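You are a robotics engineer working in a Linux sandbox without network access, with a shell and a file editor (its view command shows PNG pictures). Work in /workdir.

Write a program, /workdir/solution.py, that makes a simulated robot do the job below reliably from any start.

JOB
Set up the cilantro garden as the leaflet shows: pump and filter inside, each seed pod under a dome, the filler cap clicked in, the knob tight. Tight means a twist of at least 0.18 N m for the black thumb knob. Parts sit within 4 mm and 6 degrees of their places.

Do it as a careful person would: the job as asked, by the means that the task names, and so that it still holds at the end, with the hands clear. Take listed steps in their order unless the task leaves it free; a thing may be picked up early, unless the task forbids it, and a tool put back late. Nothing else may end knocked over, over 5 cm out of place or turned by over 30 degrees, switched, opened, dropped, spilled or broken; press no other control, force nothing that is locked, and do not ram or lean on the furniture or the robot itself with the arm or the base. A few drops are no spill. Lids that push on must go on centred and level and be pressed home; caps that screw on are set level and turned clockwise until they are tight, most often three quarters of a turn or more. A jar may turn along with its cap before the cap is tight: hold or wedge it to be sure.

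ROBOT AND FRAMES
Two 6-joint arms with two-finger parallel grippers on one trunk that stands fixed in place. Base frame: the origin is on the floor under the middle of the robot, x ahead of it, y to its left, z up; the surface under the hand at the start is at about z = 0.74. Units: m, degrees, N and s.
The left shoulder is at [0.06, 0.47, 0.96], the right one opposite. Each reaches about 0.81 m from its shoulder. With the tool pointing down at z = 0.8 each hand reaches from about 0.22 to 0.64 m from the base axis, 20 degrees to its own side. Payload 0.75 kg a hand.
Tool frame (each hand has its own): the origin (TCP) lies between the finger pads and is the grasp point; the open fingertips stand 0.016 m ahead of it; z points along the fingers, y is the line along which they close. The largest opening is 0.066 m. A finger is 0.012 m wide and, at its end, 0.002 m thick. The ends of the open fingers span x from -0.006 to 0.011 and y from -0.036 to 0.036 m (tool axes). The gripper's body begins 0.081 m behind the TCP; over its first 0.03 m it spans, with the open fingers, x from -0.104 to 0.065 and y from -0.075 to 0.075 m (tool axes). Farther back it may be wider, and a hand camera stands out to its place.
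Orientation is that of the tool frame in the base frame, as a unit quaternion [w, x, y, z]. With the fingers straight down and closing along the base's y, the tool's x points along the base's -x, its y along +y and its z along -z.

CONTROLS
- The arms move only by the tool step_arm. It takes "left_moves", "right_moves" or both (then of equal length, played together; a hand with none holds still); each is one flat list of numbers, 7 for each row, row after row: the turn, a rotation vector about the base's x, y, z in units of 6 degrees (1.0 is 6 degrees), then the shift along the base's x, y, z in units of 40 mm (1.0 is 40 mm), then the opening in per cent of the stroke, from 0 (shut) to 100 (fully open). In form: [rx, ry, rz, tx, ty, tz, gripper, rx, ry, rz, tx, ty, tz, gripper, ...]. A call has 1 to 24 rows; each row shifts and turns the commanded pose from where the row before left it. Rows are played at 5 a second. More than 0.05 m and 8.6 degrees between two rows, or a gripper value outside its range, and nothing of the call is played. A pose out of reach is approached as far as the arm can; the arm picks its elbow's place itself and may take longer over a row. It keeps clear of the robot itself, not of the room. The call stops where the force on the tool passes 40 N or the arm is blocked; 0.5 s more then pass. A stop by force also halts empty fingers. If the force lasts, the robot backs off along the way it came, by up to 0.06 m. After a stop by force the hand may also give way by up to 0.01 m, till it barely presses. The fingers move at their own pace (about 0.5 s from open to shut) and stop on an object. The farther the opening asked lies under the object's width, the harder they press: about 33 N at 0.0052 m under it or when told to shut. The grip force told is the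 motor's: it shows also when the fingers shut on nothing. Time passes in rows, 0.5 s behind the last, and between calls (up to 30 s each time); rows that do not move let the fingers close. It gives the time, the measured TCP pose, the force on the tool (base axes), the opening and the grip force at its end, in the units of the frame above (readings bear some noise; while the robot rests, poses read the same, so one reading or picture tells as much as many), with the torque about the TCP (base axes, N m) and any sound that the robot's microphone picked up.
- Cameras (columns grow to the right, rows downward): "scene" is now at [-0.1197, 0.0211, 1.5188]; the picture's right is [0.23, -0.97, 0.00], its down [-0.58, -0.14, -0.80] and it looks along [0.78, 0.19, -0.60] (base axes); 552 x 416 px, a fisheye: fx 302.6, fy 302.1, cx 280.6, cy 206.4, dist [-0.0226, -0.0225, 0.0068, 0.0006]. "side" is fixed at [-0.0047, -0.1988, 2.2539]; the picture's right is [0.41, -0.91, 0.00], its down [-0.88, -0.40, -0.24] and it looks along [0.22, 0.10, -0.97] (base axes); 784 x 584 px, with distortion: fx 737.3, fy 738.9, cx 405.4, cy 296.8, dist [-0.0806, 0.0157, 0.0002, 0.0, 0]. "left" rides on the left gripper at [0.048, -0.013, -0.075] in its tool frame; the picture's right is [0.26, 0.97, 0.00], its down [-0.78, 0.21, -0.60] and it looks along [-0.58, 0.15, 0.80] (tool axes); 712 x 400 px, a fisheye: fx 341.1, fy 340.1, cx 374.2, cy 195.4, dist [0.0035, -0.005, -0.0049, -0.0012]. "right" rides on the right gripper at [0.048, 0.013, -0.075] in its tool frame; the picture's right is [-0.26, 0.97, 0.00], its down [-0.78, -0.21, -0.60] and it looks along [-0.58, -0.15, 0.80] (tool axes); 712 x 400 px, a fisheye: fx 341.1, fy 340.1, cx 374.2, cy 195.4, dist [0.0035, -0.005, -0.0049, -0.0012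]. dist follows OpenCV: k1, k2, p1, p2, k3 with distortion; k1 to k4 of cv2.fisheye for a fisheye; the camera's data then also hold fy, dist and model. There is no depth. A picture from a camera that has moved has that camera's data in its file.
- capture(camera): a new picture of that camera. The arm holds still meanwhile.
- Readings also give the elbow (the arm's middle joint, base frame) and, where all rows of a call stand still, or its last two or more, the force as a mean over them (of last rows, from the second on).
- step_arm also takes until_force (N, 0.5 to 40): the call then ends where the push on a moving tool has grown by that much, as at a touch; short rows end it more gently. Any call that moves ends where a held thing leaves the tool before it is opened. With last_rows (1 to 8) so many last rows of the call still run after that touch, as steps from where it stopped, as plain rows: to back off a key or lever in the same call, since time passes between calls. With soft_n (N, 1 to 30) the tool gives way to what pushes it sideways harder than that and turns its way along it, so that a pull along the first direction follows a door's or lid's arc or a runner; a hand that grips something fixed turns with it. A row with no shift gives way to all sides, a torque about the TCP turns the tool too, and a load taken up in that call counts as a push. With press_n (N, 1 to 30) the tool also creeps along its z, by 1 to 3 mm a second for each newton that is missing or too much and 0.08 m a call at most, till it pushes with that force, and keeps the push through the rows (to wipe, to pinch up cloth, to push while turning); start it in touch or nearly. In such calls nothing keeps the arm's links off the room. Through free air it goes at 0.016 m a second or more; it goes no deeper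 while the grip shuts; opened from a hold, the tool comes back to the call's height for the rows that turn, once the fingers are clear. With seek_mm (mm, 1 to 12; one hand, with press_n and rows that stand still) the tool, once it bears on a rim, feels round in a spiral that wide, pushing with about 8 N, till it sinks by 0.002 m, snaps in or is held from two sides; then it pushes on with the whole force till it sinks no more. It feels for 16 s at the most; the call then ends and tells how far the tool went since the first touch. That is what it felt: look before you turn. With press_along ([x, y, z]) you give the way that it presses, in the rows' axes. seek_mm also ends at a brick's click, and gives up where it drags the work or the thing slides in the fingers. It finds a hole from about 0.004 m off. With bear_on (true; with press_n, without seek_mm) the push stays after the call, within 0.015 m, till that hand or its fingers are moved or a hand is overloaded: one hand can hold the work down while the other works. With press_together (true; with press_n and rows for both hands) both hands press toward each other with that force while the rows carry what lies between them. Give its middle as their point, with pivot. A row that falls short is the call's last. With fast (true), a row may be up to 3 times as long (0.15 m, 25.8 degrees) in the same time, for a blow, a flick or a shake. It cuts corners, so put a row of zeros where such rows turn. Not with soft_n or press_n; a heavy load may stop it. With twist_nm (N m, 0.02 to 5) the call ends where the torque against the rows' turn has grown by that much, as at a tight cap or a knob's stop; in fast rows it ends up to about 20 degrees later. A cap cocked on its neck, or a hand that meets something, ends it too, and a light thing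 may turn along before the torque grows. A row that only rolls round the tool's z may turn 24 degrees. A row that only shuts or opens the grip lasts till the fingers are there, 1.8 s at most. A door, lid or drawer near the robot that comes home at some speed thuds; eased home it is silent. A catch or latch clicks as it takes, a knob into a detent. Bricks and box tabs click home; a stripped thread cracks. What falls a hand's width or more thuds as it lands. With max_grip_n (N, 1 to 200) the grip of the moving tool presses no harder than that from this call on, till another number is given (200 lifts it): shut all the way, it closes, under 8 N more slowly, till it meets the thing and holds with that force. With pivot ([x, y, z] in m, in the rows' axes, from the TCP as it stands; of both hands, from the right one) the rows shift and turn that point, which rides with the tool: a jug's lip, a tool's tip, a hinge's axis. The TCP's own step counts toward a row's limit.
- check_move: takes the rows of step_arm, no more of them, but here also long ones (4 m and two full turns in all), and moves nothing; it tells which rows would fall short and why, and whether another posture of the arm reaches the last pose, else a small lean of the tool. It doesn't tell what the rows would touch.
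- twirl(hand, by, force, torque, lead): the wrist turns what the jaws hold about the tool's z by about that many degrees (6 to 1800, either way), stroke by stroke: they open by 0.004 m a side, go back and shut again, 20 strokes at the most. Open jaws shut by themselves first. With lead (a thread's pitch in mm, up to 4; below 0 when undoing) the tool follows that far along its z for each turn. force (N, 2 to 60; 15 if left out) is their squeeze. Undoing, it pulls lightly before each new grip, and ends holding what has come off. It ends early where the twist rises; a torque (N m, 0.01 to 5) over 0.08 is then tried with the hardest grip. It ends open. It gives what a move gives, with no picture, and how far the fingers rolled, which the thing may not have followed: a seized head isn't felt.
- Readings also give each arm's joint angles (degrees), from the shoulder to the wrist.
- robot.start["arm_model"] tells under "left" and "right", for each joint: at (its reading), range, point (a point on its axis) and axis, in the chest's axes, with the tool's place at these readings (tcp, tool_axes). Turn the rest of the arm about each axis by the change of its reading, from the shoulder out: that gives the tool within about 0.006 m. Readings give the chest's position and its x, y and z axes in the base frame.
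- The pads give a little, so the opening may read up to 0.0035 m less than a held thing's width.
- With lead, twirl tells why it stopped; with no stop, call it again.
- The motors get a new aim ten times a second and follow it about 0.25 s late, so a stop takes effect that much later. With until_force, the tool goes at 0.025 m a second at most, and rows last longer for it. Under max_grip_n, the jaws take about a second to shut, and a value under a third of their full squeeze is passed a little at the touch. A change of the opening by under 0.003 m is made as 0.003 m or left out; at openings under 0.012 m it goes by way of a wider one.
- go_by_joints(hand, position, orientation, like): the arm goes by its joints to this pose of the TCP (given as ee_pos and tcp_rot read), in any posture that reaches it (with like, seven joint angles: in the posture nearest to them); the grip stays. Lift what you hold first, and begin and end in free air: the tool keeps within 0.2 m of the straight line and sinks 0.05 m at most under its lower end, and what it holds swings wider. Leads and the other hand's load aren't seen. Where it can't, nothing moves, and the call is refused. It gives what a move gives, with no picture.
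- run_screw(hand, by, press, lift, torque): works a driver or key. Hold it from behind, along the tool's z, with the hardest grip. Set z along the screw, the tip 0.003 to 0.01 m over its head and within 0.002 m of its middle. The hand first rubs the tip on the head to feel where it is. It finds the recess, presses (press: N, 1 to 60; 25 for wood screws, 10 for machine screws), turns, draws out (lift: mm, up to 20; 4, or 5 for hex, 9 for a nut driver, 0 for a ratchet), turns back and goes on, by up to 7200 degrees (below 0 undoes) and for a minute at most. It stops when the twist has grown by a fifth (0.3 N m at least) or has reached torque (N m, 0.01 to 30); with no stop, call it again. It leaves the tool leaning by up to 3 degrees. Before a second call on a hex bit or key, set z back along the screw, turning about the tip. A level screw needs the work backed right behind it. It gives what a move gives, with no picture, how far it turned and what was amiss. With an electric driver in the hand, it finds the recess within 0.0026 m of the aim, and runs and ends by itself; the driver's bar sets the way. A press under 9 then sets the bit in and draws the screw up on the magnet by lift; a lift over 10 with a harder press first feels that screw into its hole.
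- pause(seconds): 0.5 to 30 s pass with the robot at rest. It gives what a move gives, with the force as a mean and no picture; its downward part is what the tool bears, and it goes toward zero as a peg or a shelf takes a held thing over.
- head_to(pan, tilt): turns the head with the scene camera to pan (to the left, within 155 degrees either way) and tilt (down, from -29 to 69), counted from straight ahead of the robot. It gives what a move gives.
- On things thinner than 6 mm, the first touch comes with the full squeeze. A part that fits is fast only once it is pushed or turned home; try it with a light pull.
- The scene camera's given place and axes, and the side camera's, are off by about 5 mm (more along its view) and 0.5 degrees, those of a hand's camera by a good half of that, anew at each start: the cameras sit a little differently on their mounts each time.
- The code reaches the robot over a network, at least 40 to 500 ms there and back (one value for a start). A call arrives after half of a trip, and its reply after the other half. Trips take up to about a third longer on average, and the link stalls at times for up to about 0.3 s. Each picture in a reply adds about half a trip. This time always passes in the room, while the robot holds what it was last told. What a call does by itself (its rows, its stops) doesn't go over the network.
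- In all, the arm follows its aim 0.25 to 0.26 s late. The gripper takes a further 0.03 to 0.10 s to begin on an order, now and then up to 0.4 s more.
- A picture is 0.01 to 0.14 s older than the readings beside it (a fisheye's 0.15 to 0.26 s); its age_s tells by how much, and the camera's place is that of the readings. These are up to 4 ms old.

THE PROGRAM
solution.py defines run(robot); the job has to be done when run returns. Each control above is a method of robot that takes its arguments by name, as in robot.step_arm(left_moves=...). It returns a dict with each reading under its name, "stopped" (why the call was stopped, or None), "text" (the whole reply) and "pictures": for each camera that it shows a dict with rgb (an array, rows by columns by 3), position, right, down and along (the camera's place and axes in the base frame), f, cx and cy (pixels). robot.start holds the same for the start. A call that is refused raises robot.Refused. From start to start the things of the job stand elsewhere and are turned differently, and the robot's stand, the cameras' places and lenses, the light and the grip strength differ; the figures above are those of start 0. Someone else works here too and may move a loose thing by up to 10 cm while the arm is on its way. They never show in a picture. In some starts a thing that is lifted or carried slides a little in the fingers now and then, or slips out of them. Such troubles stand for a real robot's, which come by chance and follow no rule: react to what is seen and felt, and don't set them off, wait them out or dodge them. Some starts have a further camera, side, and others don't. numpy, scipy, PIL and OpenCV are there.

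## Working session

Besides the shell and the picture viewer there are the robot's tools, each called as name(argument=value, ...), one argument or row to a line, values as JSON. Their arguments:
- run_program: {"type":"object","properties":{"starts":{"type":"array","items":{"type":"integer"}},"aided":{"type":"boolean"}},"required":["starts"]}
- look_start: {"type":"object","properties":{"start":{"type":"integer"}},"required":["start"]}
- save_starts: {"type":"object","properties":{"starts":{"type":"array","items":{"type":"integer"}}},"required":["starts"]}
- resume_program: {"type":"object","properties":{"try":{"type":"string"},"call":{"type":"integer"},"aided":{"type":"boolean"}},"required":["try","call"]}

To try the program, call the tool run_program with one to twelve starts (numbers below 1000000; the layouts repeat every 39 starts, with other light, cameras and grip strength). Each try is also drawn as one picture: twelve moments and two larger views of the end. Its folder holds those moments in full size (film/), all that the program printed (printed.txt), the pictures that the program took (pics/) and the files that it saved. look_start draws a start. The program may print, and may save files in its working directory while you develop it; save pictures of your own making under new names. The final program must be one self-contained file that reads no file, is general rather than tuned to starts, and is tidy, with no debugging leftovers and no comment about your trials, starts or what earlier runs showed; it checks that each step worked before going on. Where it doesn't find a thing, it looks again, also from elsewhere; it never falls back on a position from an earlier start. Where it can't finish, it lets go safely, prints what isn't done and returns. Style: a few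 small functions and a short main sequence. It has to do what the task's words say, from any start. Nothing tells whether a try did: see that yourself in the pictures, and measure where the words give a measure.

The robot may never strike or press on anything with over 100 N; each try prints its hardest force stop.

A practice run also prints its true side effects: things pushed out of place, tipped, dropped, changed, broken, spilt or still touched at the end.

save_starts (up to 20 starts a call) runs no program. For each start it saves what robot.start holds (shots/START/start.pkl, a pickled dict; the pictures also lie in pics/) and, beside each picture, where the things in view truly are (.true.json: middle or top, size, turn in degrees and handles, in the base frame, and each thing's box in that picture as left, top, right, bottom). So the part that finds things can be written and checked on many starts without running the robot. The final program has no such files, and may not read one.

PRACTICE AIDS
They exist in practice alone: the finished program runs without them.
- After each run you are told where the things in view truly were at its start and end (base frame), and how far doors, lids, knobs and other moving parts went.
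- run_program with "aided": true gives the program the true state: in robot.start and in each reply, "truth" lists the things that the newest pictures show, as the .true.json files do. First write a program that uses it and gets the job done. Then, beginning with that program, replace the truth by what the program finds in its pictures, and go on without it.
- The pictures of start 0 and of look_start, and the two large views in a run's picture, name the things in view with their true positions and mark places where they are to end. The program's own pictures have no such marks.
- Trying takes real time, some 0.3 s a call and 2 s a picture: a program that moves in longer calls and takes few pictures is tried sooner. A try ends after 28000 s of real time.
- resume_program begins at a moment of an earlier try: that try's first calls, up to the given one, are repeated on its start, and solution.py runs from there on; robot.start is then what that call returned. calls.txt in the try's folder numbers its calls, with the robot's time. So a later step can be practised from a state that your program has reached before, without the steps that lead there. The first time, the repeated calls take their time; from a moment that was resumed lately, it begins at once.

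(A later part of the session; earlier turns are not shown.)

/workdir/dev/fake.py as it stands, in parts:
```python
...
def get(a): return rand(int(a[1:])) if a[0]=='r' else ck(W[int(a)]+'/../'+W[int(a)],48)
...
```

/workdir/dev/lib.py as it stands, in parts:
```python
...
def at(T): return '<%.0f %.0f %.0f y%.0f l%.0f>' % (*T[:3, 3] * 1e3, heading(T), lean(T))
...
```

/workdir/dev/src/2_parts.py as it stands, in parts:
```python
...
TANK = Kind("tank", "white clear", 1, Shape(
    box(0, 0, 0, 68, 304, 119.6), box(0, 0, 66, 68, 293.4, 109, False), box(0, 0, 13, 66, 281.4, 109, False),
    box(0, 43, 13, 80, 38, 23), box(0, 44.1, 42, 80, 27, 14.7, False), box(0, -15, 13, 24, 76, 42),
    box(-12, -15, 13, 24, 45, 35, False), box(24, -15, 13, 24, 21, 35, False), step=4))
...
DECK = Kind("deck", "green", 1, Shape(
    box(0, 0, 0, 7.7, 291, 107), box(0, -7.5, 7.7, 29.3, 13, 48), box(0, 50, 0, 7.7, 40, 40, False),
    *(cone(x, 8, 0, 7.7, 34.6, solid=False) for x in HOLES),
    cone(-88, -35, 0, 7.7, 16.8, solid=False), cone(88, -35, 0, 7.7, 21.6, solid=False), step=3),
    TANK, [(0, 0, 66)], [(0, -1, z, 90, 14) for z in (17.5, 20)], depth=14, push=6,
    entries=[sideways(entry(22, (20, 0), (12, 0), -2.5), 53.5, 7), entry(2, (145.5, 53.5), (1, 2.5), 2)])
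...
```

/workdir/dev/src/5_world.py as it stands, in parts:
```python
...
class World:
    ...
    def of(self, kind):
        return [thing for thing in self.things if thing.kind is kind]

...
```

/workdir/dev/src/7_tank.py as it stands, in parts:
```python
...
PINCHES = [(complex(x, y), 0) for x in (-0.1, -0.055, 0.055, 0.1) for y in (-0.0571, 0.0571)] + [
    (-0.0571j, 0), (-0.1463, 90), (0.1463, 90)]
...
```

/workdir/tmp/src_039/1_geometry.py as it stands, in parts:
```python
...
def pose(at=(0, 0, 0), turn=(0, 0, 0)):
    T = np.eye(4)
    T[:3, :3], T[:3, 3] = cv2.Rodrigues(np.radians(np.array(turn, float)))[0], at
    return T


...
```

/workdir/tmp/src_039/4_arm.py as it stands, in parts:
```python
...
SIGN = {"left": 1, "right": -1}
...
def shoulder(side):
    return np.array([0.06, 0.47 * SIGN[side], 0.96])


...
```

```bash
cd /workdir/dev; cat src/2* src/3*; cat lib.py
```

```text
# ---------------------------------------------------------------- the parts

class Kind:
    """A kind of part; all figures are in mm, in its own frame.

    It looks the same at folds turns about its z, and can lie at the turns rests (usually at the first). It belongs
    at homes on the part of the kind on, sinks by depth into its seat, is pushed with push (N) and is let go drop
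    above home, or by leeway higher. A grip is a point, the heading of the fingers there (0: they close along y) and the width."""

    def __init__(self, name, colours, folds, shape, on=None, homes=((0, 0, 0),), grips=(), depth=0, push=1.5, drop=0,
                 leeway=2.5, hover=0, entries=(), squeeze=200, rests=((0, 0, 0),)):
        self.name, self.colours, self.shape, self.on = name, colours.split(), shape, on
        self.is_long = shape.radius > 0.05
        self.turns = spin(2, np.arange(folds) * 360 / folds)
        self.rests = [raised(T, -apply(T, shape.points)[:, 2].min()) for T in (pose(turn=turn) for turn in rests)]
        self.homes = [pose(np.array(home) / 1000) for home in homes]
        self.depth, self.drop, self.leeway, self.hover = np.array([depth, drop, leeway, hover or depth + 14]) / 1000
        self.push, self.squeeze, self.entries = push, squeeze, entries
        self.grips = [(pose(np.array(at) / 1000, (0, 0, yaw + flip)), width / 1000)
                      for *at, yaw, width in grips for flip in (0, 180)[:1 + folds % 2]]


def tipping(angle):
    """The rests of a round part: upright, on its flank at this angle, and upside down."""
    return (0, 0, 0), (angle, 0, 0), (180, 0, 0)


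def moves(pivot, tilts, *steps):
    """Poses and the force at each. A step is a shift, a share of the tilts that lower +x and +y about pivot, and a force."""
    pivot, turn = pose((*np.array(pivot) / 1000, 0)), np.array([-tilts[1], tilts[0], 0])
    return [(pose(np.array(shift) / 1000) @ pivot @ pose(turn=turn * share) @ inv(pivot), np.array(force))
            for shift, share, force in steps]


def entry(height, corner, tilts, aside=2.2, firm=1.2, dip=3.0):
    """The way into a close fit that begins at this height above home.

    The part dips one corner in, clear of the walls by aside (below 0 for a hole that goes over a peg), slides
    that corner against the walls with the force firm, and comes upright along them."""
    way = np.sign(corner) * np.sign(aside)
    return moves(corner, tilts, *(((*(-way * abs(aside) * clear), max(0, height - sunk)), tilt, (*(way * across), -downward))
                                  for sunk, clear, tilt, across, downward in (
        (-3, 1, 1, 0, 0), (dip, 1, 1, 0, 0), (dip + 0.5, -0.3, 1, firm, 0.5), (5, 0, 0, 0.7 * firm, 1.5), (6, 0, 0, 0, 2))))


def sideways(steps, edge, height):
    """An entry along y instead of downward, with the part's edge at this y ahead and at this height."""
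    frame = pose((0, edge / 1000, 0), (90, 0, 0))
    return [(raised(frame @ T @ inv(frame), height / 1000), frame[:3, :3] @ force) for T, force in steps]


# Tilted so, with the top of its hole against the stud, the lamp has the bottom of its hole in line with the tenon.
OVER_TENON = moves((0, 0), (14, 11), ((3.5, 0, 22), 1, (0.7, 1.2, 0)), ((3.7, 0, 14.5), 1, (0.7, 1.5, 0)),
                   ((3, 0, 13.5), 1, (0, 1.3, -0.5)), ((2, -1.5, 13), 0.9, (0, -1.3, -0.7)), ((0, 0, 13), 0.9, (-2, 0, -0.7)),
                   ((0, 0, 11), 0.5, (-2, 0, -1)), ((0, 0, 10), 0, (-1.3, 0, -1.5)), ((0, 0, 9), 0, (0, 0, -2)))
OVER_STUD = moves((0, 0), (0, 0), ((0, 0, 35), 0, (0, 0, 0)), ((0, 0, 23), 0, (0, 0, -0.5)))
STIR = moves((0, 0), (0, 0), *(((2.5 * x, 2.5 * y, 4), 0, (2 * x, 2 * y, -1.5))
                               for x, y in ((1, 0), (0.5, 1), (-0.5, 1), (-0.5, -1), (0.5, -1), (1, 0), (0, 0))))
ROUND = 24
MIRRORS = np.array([np.diag([x, y, 1.0, 1.0]) for x in (1, -1) for y in (1, -1)])
FACES = (0, 0, 0), (90, 0, 0), (0, 90, 0)
HOLES = (116, -116, 60, -60)
TANK = Kind("tank", "white clear", 1, Shape(
    box(0, 0, 0, 68, 304, 119.6), box(0, 0, 66, 68, 293.4, 109, False), box(0, 0, 13, 66, 281.4, 109, False),
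    box(0, 43, 13, 80, 38, 23), box(0, 44.1, 42, 80, 27, 14.7, False), box(0, -15, 13, 24, 76, 42),
    box(-12, -15, 13, 24, 45, 35, False), box(24, -15, 13, 24, 21, 35, False), step=4))
PUMP = Kind("pump", "dark", 2, Shape(box(0, 0, 0, 33, 44, 34), cone(0, 0, 33, 43.5, 9)),
            TANK, [(-12, -15, 13)], [(0, 0, z, *how) for z in (22, 27) for how in ((0, 34), (90, 44))], depth=11, push=6,
            entries=[entry(11, (22, 17), (5.5, 7))], rests=FACES)
FILTER = Kind("filter", "blue", 2, Shape(box(0, 0, 0, 37.3, 20, 34)),
              TANK, [(24, -15, 13)], [(0, 0, z, *how) for z in (24, 30) for how in ((0, 34), (90, 20))], depth=11, push=6,
              hover=44, entries=[entry(11, (10, 17), (9, 6))], squeeze=15, rests=FACES)
DECK = Kind("deck", "green", 1, Shape(
    box(0, 0, 0, 7.7, 291, 107), box(0, -7.5, 7.7, 29.3, 13, 48), box(0, 50, 0, 7.7, 40, 40, False),
    *(cone(x, 8, 0, 7.7, 34.6, solid=False) for x in HOLES),
    cone(-88, -35, 0, 7.7, 16.8, solid=False), cone(88, -35, 0, 7.7, 21.6, solid=False), step=3),
    TANK, [(0, 0, 66)], [(0, -1, z, 90, 14) for z in (17.5, 20)], depth=14, push=6,
    entries=[sideways(entry(22, (20, 0), (12, 0), -2.5), 53.5, 7), entry(2, (145.5, 53.5), (1, 2.5), 2)])
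BASKET = Kind("basket", "dark", ROUND, Shape(
    cone(0, 0, 0, 34, 25, 33.4), cone(0, 0, 34, 43.8, 41), cone(0, 0, 4, 43.8, 20, 27.8, False)),
    DECK, [(x, 8, -26.3) for x in HOLES], [(0, 0, 36, 0, 41)], depth=34, drop=8, leeway=4, squeeze=20, rests=tipping(77))
POD = Kind("pod", "brown", ROUND, Shape(cone(0, 0, 0, 46.3, 20.6, 26.2)),
           DECK, [(x, 8, -22.7) for x in HOLES], [(0, 0, 36, 0, 25.5)], depth=40, drop=13, leeway=4, squeeze=15,
           rests=tipping(86.5))
DOME = Kind("dome", "clear", ROUND, Shape(
    cone(0, 0, 0, 27, 48), cone(0, 0, 27, 31, 48, 43.5), cone(0, 0, 31, 35, 43.5, 32), cone(0, 0, 35, 37.7, 32, 15),
    smooth=True), DECK, [(x, 8, 7.7) for x in HOLES], [(0, 0, 16, 0, 47.5)], depth=16, drop=1, leeway=5, squeeze=15,
    entries=[entry(10, (22, 0), (17, 0), -4.5, 2.5, 5.5) + STIR], rests=tipping(90))
GAUGE = Kind("gauge", "red", ROUND, Shape(cone(0, 0, 0, 41, 16), cone(0, 0, 41, 55, 24)),
             DECK, [(-88, -35, -33.3)], [(0, 0, 46, 0, 24)], depth=41, drop=5, leeway=4, entries=[entry(41, (8, 0), (16, 0), 3, 2.2)],
             rests=tipping(84.5))
CAP = Kind("cap", "blue", ROUND, Shape(cone(0, 0, 0, 8, 20), cone(0, 0, 8, 19, 28.2)),
           DECK, [(88, -35, 0.5)], [(0, 0, 15, 0, 28)], depth=7.5, push=22, entries=[entry(7.2, (10, 0), (10, 0), 2.5, 2.2)],
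           rests=tipping(90))
POST = Kind("post", "white clear", 2, Shape(
    box(0, 0, 0, 150, 26.2, 14), box(0, 0, 150, 163.5, 18.2, 10), cone(0, 0, 163.5, 179, 5.5), step=3),
    TANK, [(0, 44.1, 42)], [(0, y, z, 90, 26) for y in (-1.5, 1.5) for z in (90, 110)] + [(0, 0, 100, 0, 14)],
    depth=38, push=6, entries=[entry(38, (13.1, 7), (7, 10))], rests=FACES[1:])
LAMP = Kind("lamp", "white", 1, Shape(
    box(0, -41.5, 0, 11, 250, 51), box(0, -0.85, 0, 14.5, 44, 30.3), box(0, 0, 0, 14.5, 19.1, 11.2, False), step=2.5),
    POST, [(0, 0, 150)], [(0, -4, 8.5, 90, 44), (-40, -41.5, 8, 0, 51), (40, -41.5, 8, 0, 51)], depth=29, push=6,
    entries=[OVER_STUD, OVER_TENON])
KNOB = Kind("knob", "dark", ROUND, Shape(cone(0, 0, 0, 5, 21), cone(0, 0, 5, 15.5, 30)),
            LAMP, [(0, 0, 14.5)], [(-2.5, 0, 8.5, 0, 30)], depth=15, push=3, leeway=8, rests=tipping(90))
BLOCK = Kind("block", "tan", 4, Shape(box(0, 0, 0, 24, 44, 44), cone(0, 0, 3, 24, 18, solid=False)))
PLATE = Kind("plate", "", 1, Shape(box(0, 0, 0, 53, 360, 1200), step=50))
KINDS = [(DECK,), (TANK,), (LAMP,), (POST,), (GAUGE,), (FILTER, CAP), (PUMP, BASKET, KNOB), (POD,), (DOME,), (BLOCK,)]
STEPS = [PUMP, FILTER, DECK, BASKET, POD, DOME, GAUGE, CAP, POST, LAMP, KNOB]


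# ---------------------------------------------------------------- pictures

# Colours against the table's wood, as logarithms of red / green, green / blue and green.
TONES = [("wood", 0, 0, 0), ("wood", 0.01, -0.02, -0.25), ("wood", 0, 0, 0.17), ("wood", -0.08, -0.08, 0.2),
         ("wood", 0.02, 0.02, -0.45), ("tan", -0.06, 0.01, 0.3), ("tan", -0.01, 0.11, -0.2),
         ("white", -0.26, -0.3, 0.65), ("white", -0.26, -0.32, 0.3), ("white", -0.28, -0.3, 1),
         ("clear", -0.21, -0.17, 0.25), ("dark", -0.2, -0.28, -0.55), ("dark", -0.16, -0.22, -1),
         ("dark", -0.19, -0.24, -0.2), ("brown", -0.05, -0.13, -0.45), ("brown", -0.05, -0.14, -0.1),
         ("red", 0.7, -0.25, -0.4),
         ("green", -0.65, 0.15, 0.38), ("green", -0.5, 0.12, 0),
         ("blue", -0.55, -0.75, 0), ("blue", -0.42, -0.55, -0.5), ("blue", -0.33, -0.47, 0.05)]


class View:
    """One fisheye picture, the pose of its camera and the mask of what is not covered."""

    def __init__(self, picture):
        self.lens, self.rgb = picture, picture["rgb"]
        self.pose = np.eye(4)
        self.pose[:3] = np.c_[picture["right"], picture["down"], picture["along"], picture["position"]]
        self.pose = twist(untwist(self.pose))
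        self.height, self.width = self.rgb.shape[:2]
        vivid = cv2.transform(self.soft(), np.eye(3) - 0.4 / 3)
        self.slopes = [np.int16(cv2.Sobel(vivid, cv2.CV_32F, *way, scale=16)) for way in ((1, 0), (0, 1))]
        self.grain = float(np.median(norm(self.slopes[0][::3, ::3], axis=2)))
        self.free = np.zeros((self.height, self.width), np.uint8)
        cv2.circle(self.free, (int(picture["cx"]), int(picture["cy"])), int(1.04 * picture["f"]), 1, -1)
        self.free[:3] = self.free[-3:] = self.free[:, :3] = self.free[:, -3:] = 0
        self.edge_maps = self.tones = None

    def soft(self):
        return cv2.GaussianBlur(self.rgb.astype(np.float32), (0, 0), 0.9)

    def warp(self, angle):
        return np.polyval([*self.lens["dist"][::-1], 1], np.minimum(angle ** 2, 1.7))

    def project(self, points):
        x, y, z = np.moveaxis(apply(inv(self.pose), points), -1, 0)
        radius = np.hypot(x, y) + 1e-12
        angle = np.arctan2(radius, z)
        scale, lens = angle * self.warp(angle) / radius, self.lens
        return np.stack([lens["cx"] + lens["f"] * x * scale, lens["cy"] + lens["fy"] * y * scale], -1)

    def ground(self, pixels, z):
        """Where the rays of these pixels meet the height z."""
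        flat = (np.asarray(pixels, float) - [self.lens["cx"], self.lens["cy"]]) / [self.lens["f"], self.lens["fy"]]
        angle = radius = norm(flat, axis=-1, keepdims=True)
        for _ in range(6):
            angle = radius / self.warp(angle)
        rays = np.concatenate([unit(flat) * np.sin(angle), np.cos(angle)], -1) @ self.pose[:3, :3].T
        return self.pose[:3, 3] + rays * (z - self.pose[2, 3]) / np.minimum(rays[..., 2:], -0.01)

    def sample(self, image, pixels):
        flat = np.asarray(pixels, np.float32).reshape(-1, 2)
        rows = np.resize(flat, (len(flat) // 512 + 1, 512, 2))
        values = cv2.remap(image, rows, None, cv2.INTER_LINEAR).reshape(-1, *image.shape[2:])
        return values[:len(flat)].reshape(np.shape(pixels)[:-1] + image.shape[2:])

    def coloured(self, *names):
        """The mask of the pixels that have one of these colours."""
        if self.tones is None:
            logs = np.log(self.soft() + 8)
            warmth = logs[..., 0] - logs[..., 2]
            warm = (self.free > 0) & (warmth > 0.35) & (logs[..., 0] - logs[..., 1] < 0.5) & (logs[..., 1] > 4)
            usual = np.median(logs[warm], 0) if warm.sum() > 2000 else np.log(np.float32([128, 98, 72]))
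            wood = np.float32((self.free > 0) & (np.abs(warmth - usual[0] + usual[2]) < 0.2) & (logs[..., 1] > usual[1] - 0.45))[..., None]
            near = cv2.blur(cv2.blur(np.dstack([logs * wood, wood]), (61, 61)), (61, 61))
            r, g, b = np.moveaxis(logs - (near[..., :3] + 0.002 * usual) / (near[..., 3:] + 0.002), -1, 0)
            self.tones, least = np.zeros_like(self.free), np.inf
            for k, (_, x, y, z) in enumerate(TONES):
                off = (r - g - x) ** 2 + (g - b - y) ** 2 + 0.16 * (g - z) ** 2
                self.tones[off < least], least = k, np.minimum(least, off)
        return np.uint8([tone[0] in names for tone in TONES])[self.tones]

    def silhouette(self, shape, T):
        mask, eye = np.zeros_like(self.free), self.pose[:3, 3]
        for points in shape.hulls:
            rays = apply(T, points) - eye
            rays = unit(rays[cv2.convexHull(np.float32(rays[:, :2] / np.minimum(rays[:, 2:], -0.005)), returnPoints=False)])
            rim = rays + (np.roll(rays, -1, 0) - rays) * np.arange(8)[:, None] / 8
            cv2.fillPoly(mask, [np.int32(self.project(eye + rim.reshape(-1, 3)) * 4)], 1, shift=2)
        return mask

    def match(self, kind, T, shown):
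        """How much more of a kind's colour lies inside its outline at T than around it, where the mask shown is set."""
        inside, colour = self.silhouette(kind.shape, T), self.coloured(*kind.colours)
        around = cv2.dilate(inside, np.ones((9, 9))) - cv2.dilate(inside, np.ones((3, 3)))
        inner, outer = ((colour * part * shown).sum() / ((part * shown).sum() + 1) for part in (inside, around))
        return max(0, inner - outer)

    def cover(self, corners):
        """Masks out the convex body with these corners."""
        share = np.linspace(0, 1, 7 if len(corners) < 20 else 1)[:, None, None, None]
        points = corners if len(share) == 1 else corners[:, None] * share + corners * (1 - share)
        hull = cv2.convexHull(np.clip(self.project(points.reshape(-1, 3)), -2000, 2000).astype(np.int32))
        cv2.fillConvexPoly(self.free, hull, 0)
        cv2.polylines(self.free, [hull], True, 0, 7)

    def contrast(self, gx, gy, a, b):
        """How plainly (0 to 1) an edge with the normal (a, b) shows in these slopes."""
        across, along = gx * a + gy * b, gy * a - gx * b
        g = np.sqrt(np.einsum("...i,...i", across, across)) - np.sqrt(np.einsum("...i,...i", along, along))
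        return np.maximum(g, 0) / (np.abs(g) + 4 * self.grain)

    def normals(self, points, ways):
        pixels = self.project(points)
        way = unit(self.project(points + ways * 1e-4) - pixels)
        return pixels, np.c_[-way[:, 1], way[:, 0]]

    def rates(self, points, frame):
        """The shift in pixels of the points for each unit of a twist in this frame."""
        axes = frame[:3, :3].T
        moves = np.concatenate([axes + 0 * points[:, None],
                                np.cross(np.radians(axes), (points - frame[:3, 3])[:, None]) * 1000], 1)
        shifts = self.project(points[:, None] + moves * 1e-5) - self.project(points)[:, None]
        return np.swapaxes(shifts, 1, 2) * ([1e5] * 3 + [1e2] * 3)

    def nearest_edges(self, pixels, normals, reach):
        """How far along each normal the picture has an edge, and how plain that is."""
        steps = np.arange(-reach - 0.5, reach + 0.6, 0.5)
        line = pixels[:, None] + normals[:, None] * steps[:, None]
        g = self.contrast(*(self.sample(s, line) for s in self.slopes), *normals.T[..., None, None])
        peaks = g[:, 1:-1] * (g[:, 1:-1] >= g[:, :-2]) * (g[:, 1:-1] > g[:, 2:])
        i, k = np.arange(len(g)), np.argmax(peaks * np.exp(-(steps[1:-1] / reach) ** 2), 1)
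        a, b, c = g[i, k], g[i, k + 1], g[i, k + 2]
        offsets = steps[k + 1] + 0.25 * np.clip((a - c) / (a - 2 * b + c - 1e-6), -1, 1)
        return offsets, np.clip(2 * peaks[i, k] - 0.4, 0, 1)

    def search(self, points, ways, frame, span, fine=2.0):
        """The twist within span that lays these edges best on the picture's."""
        if self.edge_maps is None:
            turns = np.arange(8, dtype=np.float32) * np.pi / 8
            self.edge_maps = np.array([np.uint8(255 * np.where(self.free, cv2.GaussianBlur(self.contrast(
                *self.slopes, np.cos(t), np.sin(t)), (0, 0), 0.8), 0.15)) for t in turns])
        some = np.linspace(0, len(points) - 1, min(200, len(points))).astype(int)
        (pixels, normals), rates = self.normals(points[some], ways[some]), self.rates(points[some], frame)
        counts = np.ceil(np.array(span) * np.sqrt((rates ** 2).sum(1).mean(0)) / fine).astype(int)
        twists = grid(*(np.linspace(-a, a, 2 * n + 1) for a, n in zip(span, counts)))
        kinds, scores = np.round(np.arctan2(normals[:, 1], normals[:, 0]) * 8 / np.pi).astype(int) % 8, []
        for batch in np.array_split(twists, len(twists) // 2000 + 1):
            u, v = (np.clip(batch @ rates[:, k].T + pixels[:, k] + 0.5, 0, size - 1).astype(int)
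                    for k, size in enumerate((self.width, self.height)))
            scores.append(self.edge_maps[kinds, v, u].mean(1))
        return twists[np.argmax(np.concatenate(scores))]

    def edges(self, shape, T, hidden=None):
        """The edges of a shape at T that should show, in the base frame."""
        points, ways = shape.outline(apply(inv(T), self.pose[:3, 3]))
        points, ways = apply(T, points), ways @ T[:3, :3].T
        shown = self.sample(self.free, self.project(points)) > 0
        if hidden:
            shown[shown] = ~hidden(points[shown], self.pose[:3, 3])
        return points[shown], ways[shown]

    def fit(self, shape, T, doubt, span=None, hidden=None, frame=None, reaches=(4, 3, 2, 2, 1.5)):
        """Moves a shape onto its edges in the picture, by a twist in frame that stays near doubt.

        Gives the pose, the share of its edges that were found and the information matrix."""
        frame = pose(T[:3, 3]) if frame is None else frame
        prior, x = (np.array(doubt) + 1e-7) ** -2, np.zeros(6)
        for k, reach in enumerate(((None,) if span else ()) + reaches):
            move = frame @ twist(x) @ inv(frame)
            if k in (0, 1 if span else 0, 3):
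                points, ways = self.edges(shape, move @ T, hidden)
                points, ways = apply(inv(move), points), ways @ move[:3, :3]
            if len(points) < 12:
                return T, 0.0, np.zeros((6, 6))
            if reach is None:
                x = self.search(points, ways, frame, span)
                continue
            pixels, normals = self.normals(apply(move, points), ways @ move[:3, :3].T)
            offsets, plain = self.nearest_edges(pixels, normals, reach)
            J, step = np.einsum("ni,nij->nj", normals, self.rates(apply(move, points), frame @ pose(x[:3]))), np.zeros(6)
            for _ in range(4):
                weighted = J.T * plain / (4 + ((offsets - J @ step) * 6 / reach) ** 2)
                step = np.linalg.solve(weighted @ J + np.diag(prior), weighted @ offsets - prior * x)
            x = x + step
        return frame @ twist(x) @ inv(frame) @ T, np.mean(plain * (np.abs(offsets - J @ step) < 1)), weighted @ J


FINGER_EDGE = np.array([[14.8, 17.8, -19], [8.4, 0.15, 16.5], [-1.7, -0.15, 15.5], [-16.3, 4.1, -25.1]]) / 1000
FINGER = np.array([[8.4, 0, 16.5], [-1.7, 0, 15.5], [8.4, 2, 16.5], [-1.7, 2, 15.5],
                   [20, 5, -38], [-25, 6.5, -50], [20, 33, -48], [-25, 30, -50]]) / 1000
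KNUCKLE = np.array([[x, y, z] for y in (6, 33) for x, z in (
    (19, -39), (27, -42), (31, -47), (30, -55), (20, -60), (24, -80), (-25, -80), (-25, -50))]) / 1000


def both_fingers(points, gap):
    return [(points + [0, gap / 2, 0]) * [1, sign, 1] for sign in (-1, 1)]


class FingerEdges:
    def __init__(self, gap):
        corners = np.array(both_fingers(FINGER_EDGE, gap))
        sides = np.diff(corners, axis=1)[:, :, None]
        self.points = (corners[:, :-1, None] + sides * np.linspace(0.1, 0.9, 16)[:, None]).reshape(-1, 3)
        self.ways = np.repeat(unit(sides), 16, 2).reshape(-1, 3)

    def outline(self, _):
        return self.points, self.ways


def nominal_mount(side):
    s = SIGN[side]
    return twist(untwist(np.array([[0.2563 * s, -0.7756, -0.5769, 0.0483], [0.9666, 0.2059 * s, 0.1526 * s, -0.0128 * s],
                                   [0, -0.5967, 0.8025, -0.0745], [0, 0, 0, 1]])))


def true_mount(picture, side, gap):
    """The hand camera's pose in the frame of the fingers, from where they show in its picture."""
    view = View(picture)
    view.pose = nominal_mount(side)
    fingers, _, _ = view.fit(FingerEdges(gap), np.eye(4), [0.004] * 3 + [0.3] * 3, [0.009] * 3 + [0] * 3,
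                             frame=pose(view.pose[:3, 3]), reaches=(3, 2, 2, 1.5))
    return inv(fingers) @ view.pose


import glob,pickle,sys,time
def DBG(*a): pass
exec(''.join(open(f).read() for f in sorted(glob.glob('/workdir/dev/src/[1-8]_*.py'))))
from plot import grid as sheet, panel
np.set_printoptions(precision=4, suppress=True, linewidth=170)
def bright(im,g=.75,top=230): return np.clip(255*(im/top)**g,0,255).astype(np.uint8)
def draw(view,items,scale=2,crop=None,hidden=None):
    im=cv2.resize(bright(view.rgb),None,fx=scale,fy=scale,interpolation=cv2.INTER_CUBIC);pts=[]
    for k,(shape,T) in enumerate(items):
        P,D=view.edges(shape,T,hidden);uv=(view.project(P)+.5)*scale-.5;pts.append(uv)
        for u in uv: cv2.circle(im,tuple(np.round(u*16).astype(int)),12,[(255,0,255),(0,255,255),(255,255,0),(0,255,0)][k%4],-1,cv2.LINE_AA,4)
    if crop:
        c=np.vstack(pts);c=(c.min(0)+c.max(0))/2 if len(c) else np.array([356,200])*scale
        im=cv2.getRectSubPix(im,crop,tuple(float(v) for v in np.round(c)))
    return im
def label(im,t): cv2.putText(im,str(t),(4,14),0,.45,(255,255,255),3);cv2.putText(im,str(t),(4,14),0,.45,(200,0,0),1);return im
def show(ims,n): sheet(ims,n,'/workdir/tmp/m.png')
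NAMES={'garden tank':'tank','green deck':'deck','water pump':'pump','blue filter':'filter','net basket':'basket','cilantro seed pod':'pod','clear dome':'dome'}
def truths(l): return [(NAMES[t['name']],pose([*t['centre'][:2],t['foot_top_z'][0]],[0,0,t['yaw']])) for t in l['truth']]
class Fake:
    def __init__(s,start): s.start=start
BY={k.name:k for ks in KINDS for k in ks}
def surveyed(st):
    Vs,Ts,wood=pickle.load(open(f'/workdir/tmp/sv_{st}.pkl','rb'));V=[]
    for lens,T,free in Vs: v=View(lens);v.pose=T;v.free=free;V.append(v)
    return V,[Thing(BY[n],T) for n,T in Ts],wood
class FakeRobot:
    start=pickle.load(open('/workdir/shots/0/start.pkl','rb'))
def offline(st):
    V,T,maps=surveyed(st);w=World(FakeRobot);w.things=T;w.wood,w.room,w.table=maps;w.bare=w.wood>0;return w,V

def spied(run):
    import ast
    L=open((glob.glob(f'/workdir/runs/{run}/spy.txt')+glob.glob(f'/workdir/runs/{run}*/spy.txt'))[0]).read().split('\n');out={}
    for a,b in zip(L[::2],L[1::2]):
        d={'head':a,'text':b}
        for part in b.strip().split(' | '):
            k,_,v=part.partition(': ')
            try: d[k]=ast.literal_eval(v)
            except Exception: pass
        out[int(a.split()[0])]=d
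    return out
def q_of(r,side):
    w,*ax=r[side+'_tcp_rot'];return backward(side,pose(r[side+'_ee_pos'],unit(np.array(ax))*2*np.degrees(np.arctan2(norm(ax),w))))
def jac(side,q):
    T=forward(side,q);out=[]
    for d in np.eye(6)*1e-3:
        U=forward(side,q+d);out.append(np.r_[(U-T)[:3,3],np.radians(untwist(U@inv(T))[3:])]/np.radians(1e-3))
    return np.array(out).T
def ck(run,n):
    import zlib,io
    d={'robot':FakeRobot}
    for k in [k for ks in KINDS+[(PLATE,)] for k in ks]:
        d['k'+k.name],d['s'+k.name]=k,k.shape
        for i,h in enumerate(k.homes): d['h%d'%i+k.name]=h
    for nm,c in globals().items():
        if isinstance(c,type): d['c'+nm]=c
    u=pickle.Unpickler(io.BytesIO(zlib.decompress(open(glob.glob(f'/workdir/runs/{run}*/ck{n:04d}.bin')[0],'rb').read())));u.persistent_load=d.get;return u.load()

def mm(T): return '(%.1f %.1f %.1f | %.1f %.1f %.1f)' % (*(untwist(T) * ([1e3] * 3 + [1] * 3)),)
def diff(A, B): return '[%.1f %.1f %.1f | %.1f %.1f %.1f]' % (*(A - B)[:3, 3] * 1e3, *untwist(A @ inv(B))[3:])
def at(T): return '<%.0f %.0f %.0f y%.0f l%.0f>' % (*T[:3, 3] * 1e3, heading(T), lean(T))
def views_of(run,a,b):
    d=glob.glob(f'/workdir/runs/{run}')[0];out={}
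    for s in pickle.load(open(d+'/shots.pkl','rb')):
        if a<=s['n']<=b and s['arm'] and s['n'] not in out:
            v=View(dict(s['lens'],rgb=cv2.imread(d+'/'+s['file'])[...,::-1].copy()));v.pose=s['pose'];v.free=np.unpackbits(s['free'])[:v.free.size].reshape(v.free.shape);v.unknown=v.bare=v.free;v.n=s['n'];v.things=s['things'];v.truth=s['truth'];out[s['n']]=v
    return list(out.values())
```

```bash
cd /workdir/dev; . ~/.env; cat > t18.py <<'E'
from fake import *
for a in sorted(W):
    w=get(str(a));t=w.of(TANK)[0];d=w.of(DECK)[0];s=complex(*t.pose[:2,3]),complex(*t.pose[:2,0])
    held=s[0]+np.array([p for p,_ in PINCHES])*s[1]
    sp=np.array([np.abs(held-complex(*shoulder(x)[:2])) for x in SIGN]).min(0)
    print(a,at(t.pose),at(d.pose),np.sort(sp)[:4].round(3))
w=get('r1');t=w.of(TANK)[0];s=complex(*t.pose[:2,3]),complex(*t.pose[:2,0]);held=s[0]+np.array([p for p,_ in PINCHES])*s[1]
print(at(t.pose),np.array([np.abs(held-complex(*shoulder(x)[:2])) for x in SIGN]).min(0).round(3))
E
python t18.py; cat src/4*
```

```text
0 <577 7 740 y179 l0> <282 41 740 y-87 l0> [0.581 0.59  0.592 0.615]
1 <576 12 740 y8 l0> <341 -18 740 y-87 l0> [0.583 0.591 0.592 0.611]
2 <593 81 740 y97 l0> <302 112 740 y-89 l0> [0.551 0.57  0.581 0.643]
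3 <619 -86 740 y-171 l0> <352 -136 740 y-95 l0> [0.55  0.563 0.604 0.62 ]
4 <466 87 740 y-95 l0> <304 82 740 y-90 l0> [0.453 0.479 0.481 0.514]
5 <592 97 740 y-142 l0> <336 54 740 y-83 l0> [0.571 0.58  0.595 0.614]
6 <614 87 740 y87 l0> <343 163 740 y-91 l0> [0.575 0.596 0.609 0.659]
7 <450 -106 740 y-93 l0> <274 -126 740 y-94 l0> [0.423 0.441 0.454 0.495]
8 <453 33 740 y-92 l0> <302 21 740 y-89 l0> [0.478 0.494 0.509 0.524]
9 <435 31 740 y-90 l0> <252 28 740 y-95 l0> [0.465 0.476 0.498 0.512]
10 <539 89 740 y-8 l0> <291 36 740 y-89 l0> [0.491 0.497 0.536 0.563]
11 <499 42 740 y3 l0> <236 1 740 y-86 l0> [0.505 0.526 0.534 0.565]
12 <559 18 740 y179 l0> <283 -27 740 y-86 l0> [0.561 0.572 0.588 0.594]
13 <607 94 740 y17 l0> <359 82 740 y-90 l0> [0.559 0.584 0.585 0.656]
14 <540 -34 740 y-89 l0> <344 -78 740 y-92 l0> [0.541 0.563 0.569 0.585]
15 <482 76 740 y-90 l0> <300 62 740 y-102 l0> [0.469 0.49  0.498 0.536]
16 <547 -136 740 y-89 l0> <386 -115 740 y-95 l0> [0.491 0.513 0.525 0.544]
17 <475 82 740 y-90 l0> <307 52 740 y76 l0> [0.459 0.48  0.489 0.528]
18 <427 42 740 y-88 l0> <240 -16 740 y-97 l0> [0.451 0.46  0.485 0.516]
19 <454 -88 740 y-85 l0> <291 -104 740 y-90 l0> [0.443 0.47  0.47  0.506]
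20 <500 -3 740 y-178 l0> <246 -75 740 y-85 l0> [0.531 0.539 0.547 0.563]
21 <477 55 740 y-90 l0> <331 90 740 y-88 l0> [0.478 0.496 0.509 0.549]
22 <408 -66 740 y-88 l0> <248 -9 740 y-85 l0> [0.422 0.436 0.454 0.497]
23 <430 -166 740 y-91 l0> <231 -114 740 y-89 l0> [0.373 0.4   0.401 0.437]
24 <513 113 740 y-93 l0> <326 45 740 y75 l0> [0.475 0.499 0.506 0.532]
25 <597 -47 740 y176 l0> <287 -69 740 y-93 l0> [0.572 0.584 0.604 0.633]
26 <465 -16 740 y-97 l0> <290 -12 740 y-89 l0> [0.493 0.495 0.524 0.531]
<581 1 740 y-175 l0> [0.737 0.755 0.702 0.716 0.622 0.624 0.592 0.588 0.661 0.809 0.593]
# ---------------------------------------------------------------- arms

SIGN = {"left": 1, "right": -1}
UPPER_ARM, FOREARM, WRIST = np.array([0.0595, 0, 0.3]), 0.3, 0.2
LOWEST = np.array([-130, -95, 28, -110, 11, -168])
HIGHEST = np.array([130, 73, 165, 110, 120, 168])
FRICTION, FRICTION_BY_REACH = np.array([0.24, 0.1, 0.34, 0.12, 0.1, 0.24]), np.array([0, 1.38, 0, 0, 0, 0])
SAG = np.array([0, 1.1, 1.1, 0, 0, 0])
STIFFNESS = np.array([80, 170, 225, 44, 87, 25])
DOUBT = np.array([0.8] * 3 + [2.0] * 3 + [0.001] * 3 + [0.3] * 3 + [0.002] * 3)
OPEN = 0.066
PAD, TIP = pose((0.003, 0, 0.011)), pose((0.003, 0, 0.016))
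BODY = np.vstack([grid((-35, 0, 35), np.linspace(-75, 75, 7), (-81, -115)),
                  grid((-104, -80, -55), (-35, -12, 12, 35), (-81, -110, -140)),
                  grid((45, 65), (-30, 0, 30), (-65, -90, -115)),
                  grid((-40, 0, 40), (-40, 0, 40), (-150, -190, -230))]) / 1000


def shoulder(side):
    return np.array([0.06, 0.47 * SIGN[side], 0.96])


def forward(side, q):
    waist = spin(2, q[..., 0])
    forearm = waist @ spin(1, q[..., 1] + q[..., 2])
    T = forearm @ spin(2, q[..., 3]) @ spin(1, q[..., 4]) @ spin(2, q[..., 5])
    elbow = shoulder(side) + (waist @ spin(1, q[..., 1]))[..., :3, :3] @ UPPER_ARM
    T[..., :3, 3] = elbow + forearm[..., :3, 2] * FOREARM + T[..., :3, 2] * WRIST
    return T


def backward(side, T):
    x, y, z = np.moveaxis(T[..., :3, 3] - T[..., :3, 2] * WRIST - shoulder(side), -1, 0)
    upper, offset = norm(UPPER_ARM), np.arctan2(UPPER_ARM[0], UPPER_ARM[2])
    bend = np.arccos(np.clip((x * x + y * y + z * z - upper ** 2 - FOREARM ** 2) / (2 * upper * FOREARM), -1, 1))
    slope = np.arctan2(np.hypot(x, y), z) - np.arctan2(FOREARM * np.sin(bend), upper + FOREARM * np.cos(bend))
    q = np.degrees([np.arctan2(y, x), slope - offset, bend + offset])
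    W = spin(1, -q[1] - q[2]) @ spin(2, -q[0]) @ T
    wrist = np.degrees([np.arctan2(W[..., 1, 2], W[..., 0, 2]), np.radians(lean(W)),
                        np.arctan2(W[..., 2, 1], -W[..., 2, 0])])
    return np.moveaxis(np.concatenate([q, wrist]), 0, -1)


def give(side, q, force):
    """How far the joints' aims have to lead them for the tool to push with this force."""
    levers = (forward(side, q + 0.01 * np.eye(6)) - forward(side, q))[:, :3, 3] / np.radians(0.01)
    return np.degrees(levers @ force / STIFFNESS)


def down(at, yaw=0, pitch=0):
    """The tool pointing down at a place, its fingers swung out by pitch toward the direction yaw."""
    return pose(at) @ spin(2, yaw) @ spin(1, 180 - np.asarray(pitch))


def hand_points(gap):
    """Points all over the gripper, in the tool's frame."""
    tip, base = (np.vstack([c, (c + c[[1, 3, 0, 2]]) / 2]) for c in (FINGER[:4], FINGER[4:]))
    finger = tip + (base - tip) * np.linspace(0, 1, 11)[:, None, None] ** 1.5
    return np.vstack(both_fingers(np.vstack([*finger, KNUCKLE]), gap) + [BODY])


def carried(T, points):
    """The points at each of many poses."""
    return points @ np.swapaxes(T[..., :3, :3], -1, -2) + T[..., None, :3, 3]


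class Arm:
    """One arm, with the errors of its readings: six joint offsets, a tool offset and a base offset."""

    def __init__(self, robot, side):
        self.robot, self.side = robot, side
        self.errors, self.doubt, self.lead = np.zeros(15), DOUBT, np.zeros(6)
        self.opening, self.parked, self.clicked = 100.0, True, False
        self.meant = self.push = None
        self.axis = np.array([0, 0, -1.0])
        self.load = self.held = self.grasp = self.width = None
        self.note(robot.start)
        self.mount = true_mount(robot.start["pictures"][side], side, self.gap)

    def note(self, reply):
        w, *axis = reply[self.side + "_tcp_rot"]
        turn = unit(np.array(axis)) * 2 * np.degrees(np.arctan2(norm(axis), w))
        self.q = backward(self.side, pose(reply[self.side + "_ee_pos"], turn))
        self.gap, self.reply = reply[self.side + "_finger_gap"], reply
        if self.push is None or reply.get("stopped"):
            self.meant, self.push = self.q, None
        if reply.get("stopped"):
            self.axis = forward(self.side, self.q)[:3, 2]
        self.clicked |= "snap" in str(reply.get("heard"))
        self.force = np.array(reply.get(self.side + "_mean force") or reply[self.side + "_force"])
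        return reply

    def hand(self, q=None, errors=None):
        """Where the tool truly is at these joint readings."""
        q, e = self.q if q is None else q, self.errors if errors is None else errors
        return pose(e[12:]) @ forward(self.side, q + e[:6]) @ twist(e[6:12])

    def camera(self, q, errors=None):
        return self.hand(q, errors) @ self.mount

    def joints(self, T):
        e = self.errors
        return backward(self.side, pose(-e[12:]) @ T @ inv(twist(e[6:12]))) - e[:6]

    def play(self, path, pushes=None, **options):
        """Plays joint places as rows. A joint's aim leads it by its friction, so that it arrives.

        With pushes, the tool is in touch and pushes with these forces; its aim then does not follow the readings."""
        def aim(q, push):
            return forward(self.side, q + self.lead + (0 if push is None else give(self.side, q, push)))
        last, rows = self.meant, []
        old = aim(last, self.push)
        for q, self.push in zip(path, pushes or [None] * len(path)):
            friction = FRICTION + FRICTION_BY_REACH * norm((backed(forward(self.side, q), WRIST)[:3, 3] - shoulder(self.side))[:2])
            moved = np.abs(q - last) > np.where((q - last) * self.lead > 0, 0, 0.03 + friction / 12)
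            self.lead, last = np.where(moved, np.sign(q - last) * friction, self.lead), np.where(moved, q, last)
            new = aim(last, self.push)
            row = np.r_[untwist(new @ inv(old))[3:] / 6, (new - old)[:3, 3] / 0.04]
            count = int(max(norm(row[:3]) / 1.4, norm(row[3:]) / 1.2)) + 1
            rows += [[*row / count, self.opening]] * count
            old, self.meant = new, last
        return self.send(rows, **options)

    def send(self, rows, **options):
        for row in rows:
            self.axis = apply(pose(turn=np.multiply(row[:3], 6)), self.axis)
        for k in range(0, len(rows), 24):
            moves = {self.side + "_moves": [float(x) for x in np.ravel(rows[k:k + 24])]}
            if self.note(self.robot.step_arm(**moves, **options))["stopped"]:
                break
            if "out of reach" in self.reply["text"]:
                self.note(self.robot.pause(seconds=1))
        return self.reply["stopped"]

    def rows(self, way, pace=0.04):
        """The joint places way(0) to way(1) in steps of at most pace, easing off at the end."""
        shares = np.linspace(0, 1, 25)
        T = forward(self.side, np.array([way(t) for t in shares]))
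        steps = [max(norm((b - a)[:3, 3]) / pace, norm(untwist(inv(a) @ b)[3:]) / min(7, 1200 * pace))
                 for a, b in zip(T, T[1:])]
        length = np.r_[0, np.cumsum(steps)]
        marks = np.linspace(0, length[-1], int(length[-1]) + 2)[1:]
        if length[-1] * pace > 0.02:
            marks = np.r_[marks[:-1], length[-1] - 0.2 * marks[0], length[-1]]
        return [way(t) for t in np.interp(marks, length, shares)]

    def straight(self, start, end, pace=0.025):
        x = untwist(inv(start) @ end)
        return self.rows(lambda t: self.joints(start @ twist(x * t)), pace)

    def curved(self, start, end, bow=0.0):
        """The way by the joints between two poses. It does not sag, and bows up and toward the shoulder by bow."""
        first, last = self.joints(start), self.joints(end)

        def way(t):
            T = self.hand(first + (last - first) * t)
            inward = unit((shoulder(self.side) - T[:3, 3]) * [1, 1, 0]) + [0, 0, 0.5]
            T = raised(T, max(0, start[2, 3] + (end - start)[2, 3] * t - T[2, 3]))
            return self.joints(pose(inward * bow * np.sin(np.pi * t)) @ T)
        return self.rows(way)

    def line(self, *poses, pace=0.025, **options):
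        starts = (self.hand(self.meant),) + poses
        return self.play(sum((self.straight(a, b, pace) for a, b in zip(starts, poses)), []), **options)

    def work(self, *steps, pace=0.003, **options):
        """Goes through poses in touch with something; each step is a pose and the force to push with there."""
        path, pushes, start = [], [np.zeros(3) if self.push is None else self.push], self.hand(self.meant)
        for T, force in steps:
            rows = self.straight(start, T, pace)
            rows += rows[-1:] * int(norm(force - pushes[-1]) / 5 + 1)
            pushes += [*np.linspace(pushes[-1], force, len(rows))[1:], np.array(force, float)]
            path, start = path + rows, T
        return self.play(path, pushes[1:], **options)

    def settle(self, T, within=0.001, tries=3):
        """Corrects the aim till the tool is at T, but not against something that it has landed on."""
        before = 1
        for _ in range(tries):
            miss = untwist(inv(self.hand()) @ T)
            if norm(miss[:3] * [1, 1, 0.6]) < within and norm(miss[3:]) < within * 800 or miss[2] > max(0.004, before - 0.001):
                break
            self.line(T)
            before = miss[2]

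    def anchor(self):
        """Gives the arm its aim anew, so that the aim's axis is known: round it, the wrist alone can roll."""
        aim = forward(self.side, self.q - SAG)
        half, self.axis = cv2.Rodrigues(aim[:3, :3])[0].ravel() / 2, aim[:3, 2]
        self.note(self.robot.go_by_joints(hand=self.side, position=aim[:3, 3].tolist(),
                                          orientation=np.r_[np.cos(norm(half)), unit(half) * np.sin(norm(half))].tolist()))

    def roll(self, angle, step, **options):
        count, self.push = int(abs(angle) / step) + 1, None
        return self.send([[*self.axis * angle / count / 6, 0, 0, 0, self.opening]] * count, **options)

    def torque(self):
        """The twist with which the tool turns its load clockwise."""
        return -np.array(self.reply[self.side + "_torque"]) @ self.hand()[:3, 2]

    def shift(self, way, count=1, **options):
        """Moves the aim by this much, wherever the tool has got to."""
        return self.send([[0, 0, 0, *np.array(way) / count / 0.04, self.opening]] * count, **options)

    def spread(self, gap, **options):
        self.opening = float(np.clip(100 * gap / OPEN, 0, 100))
        return self.shift((0, 0, 0), **options)
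```

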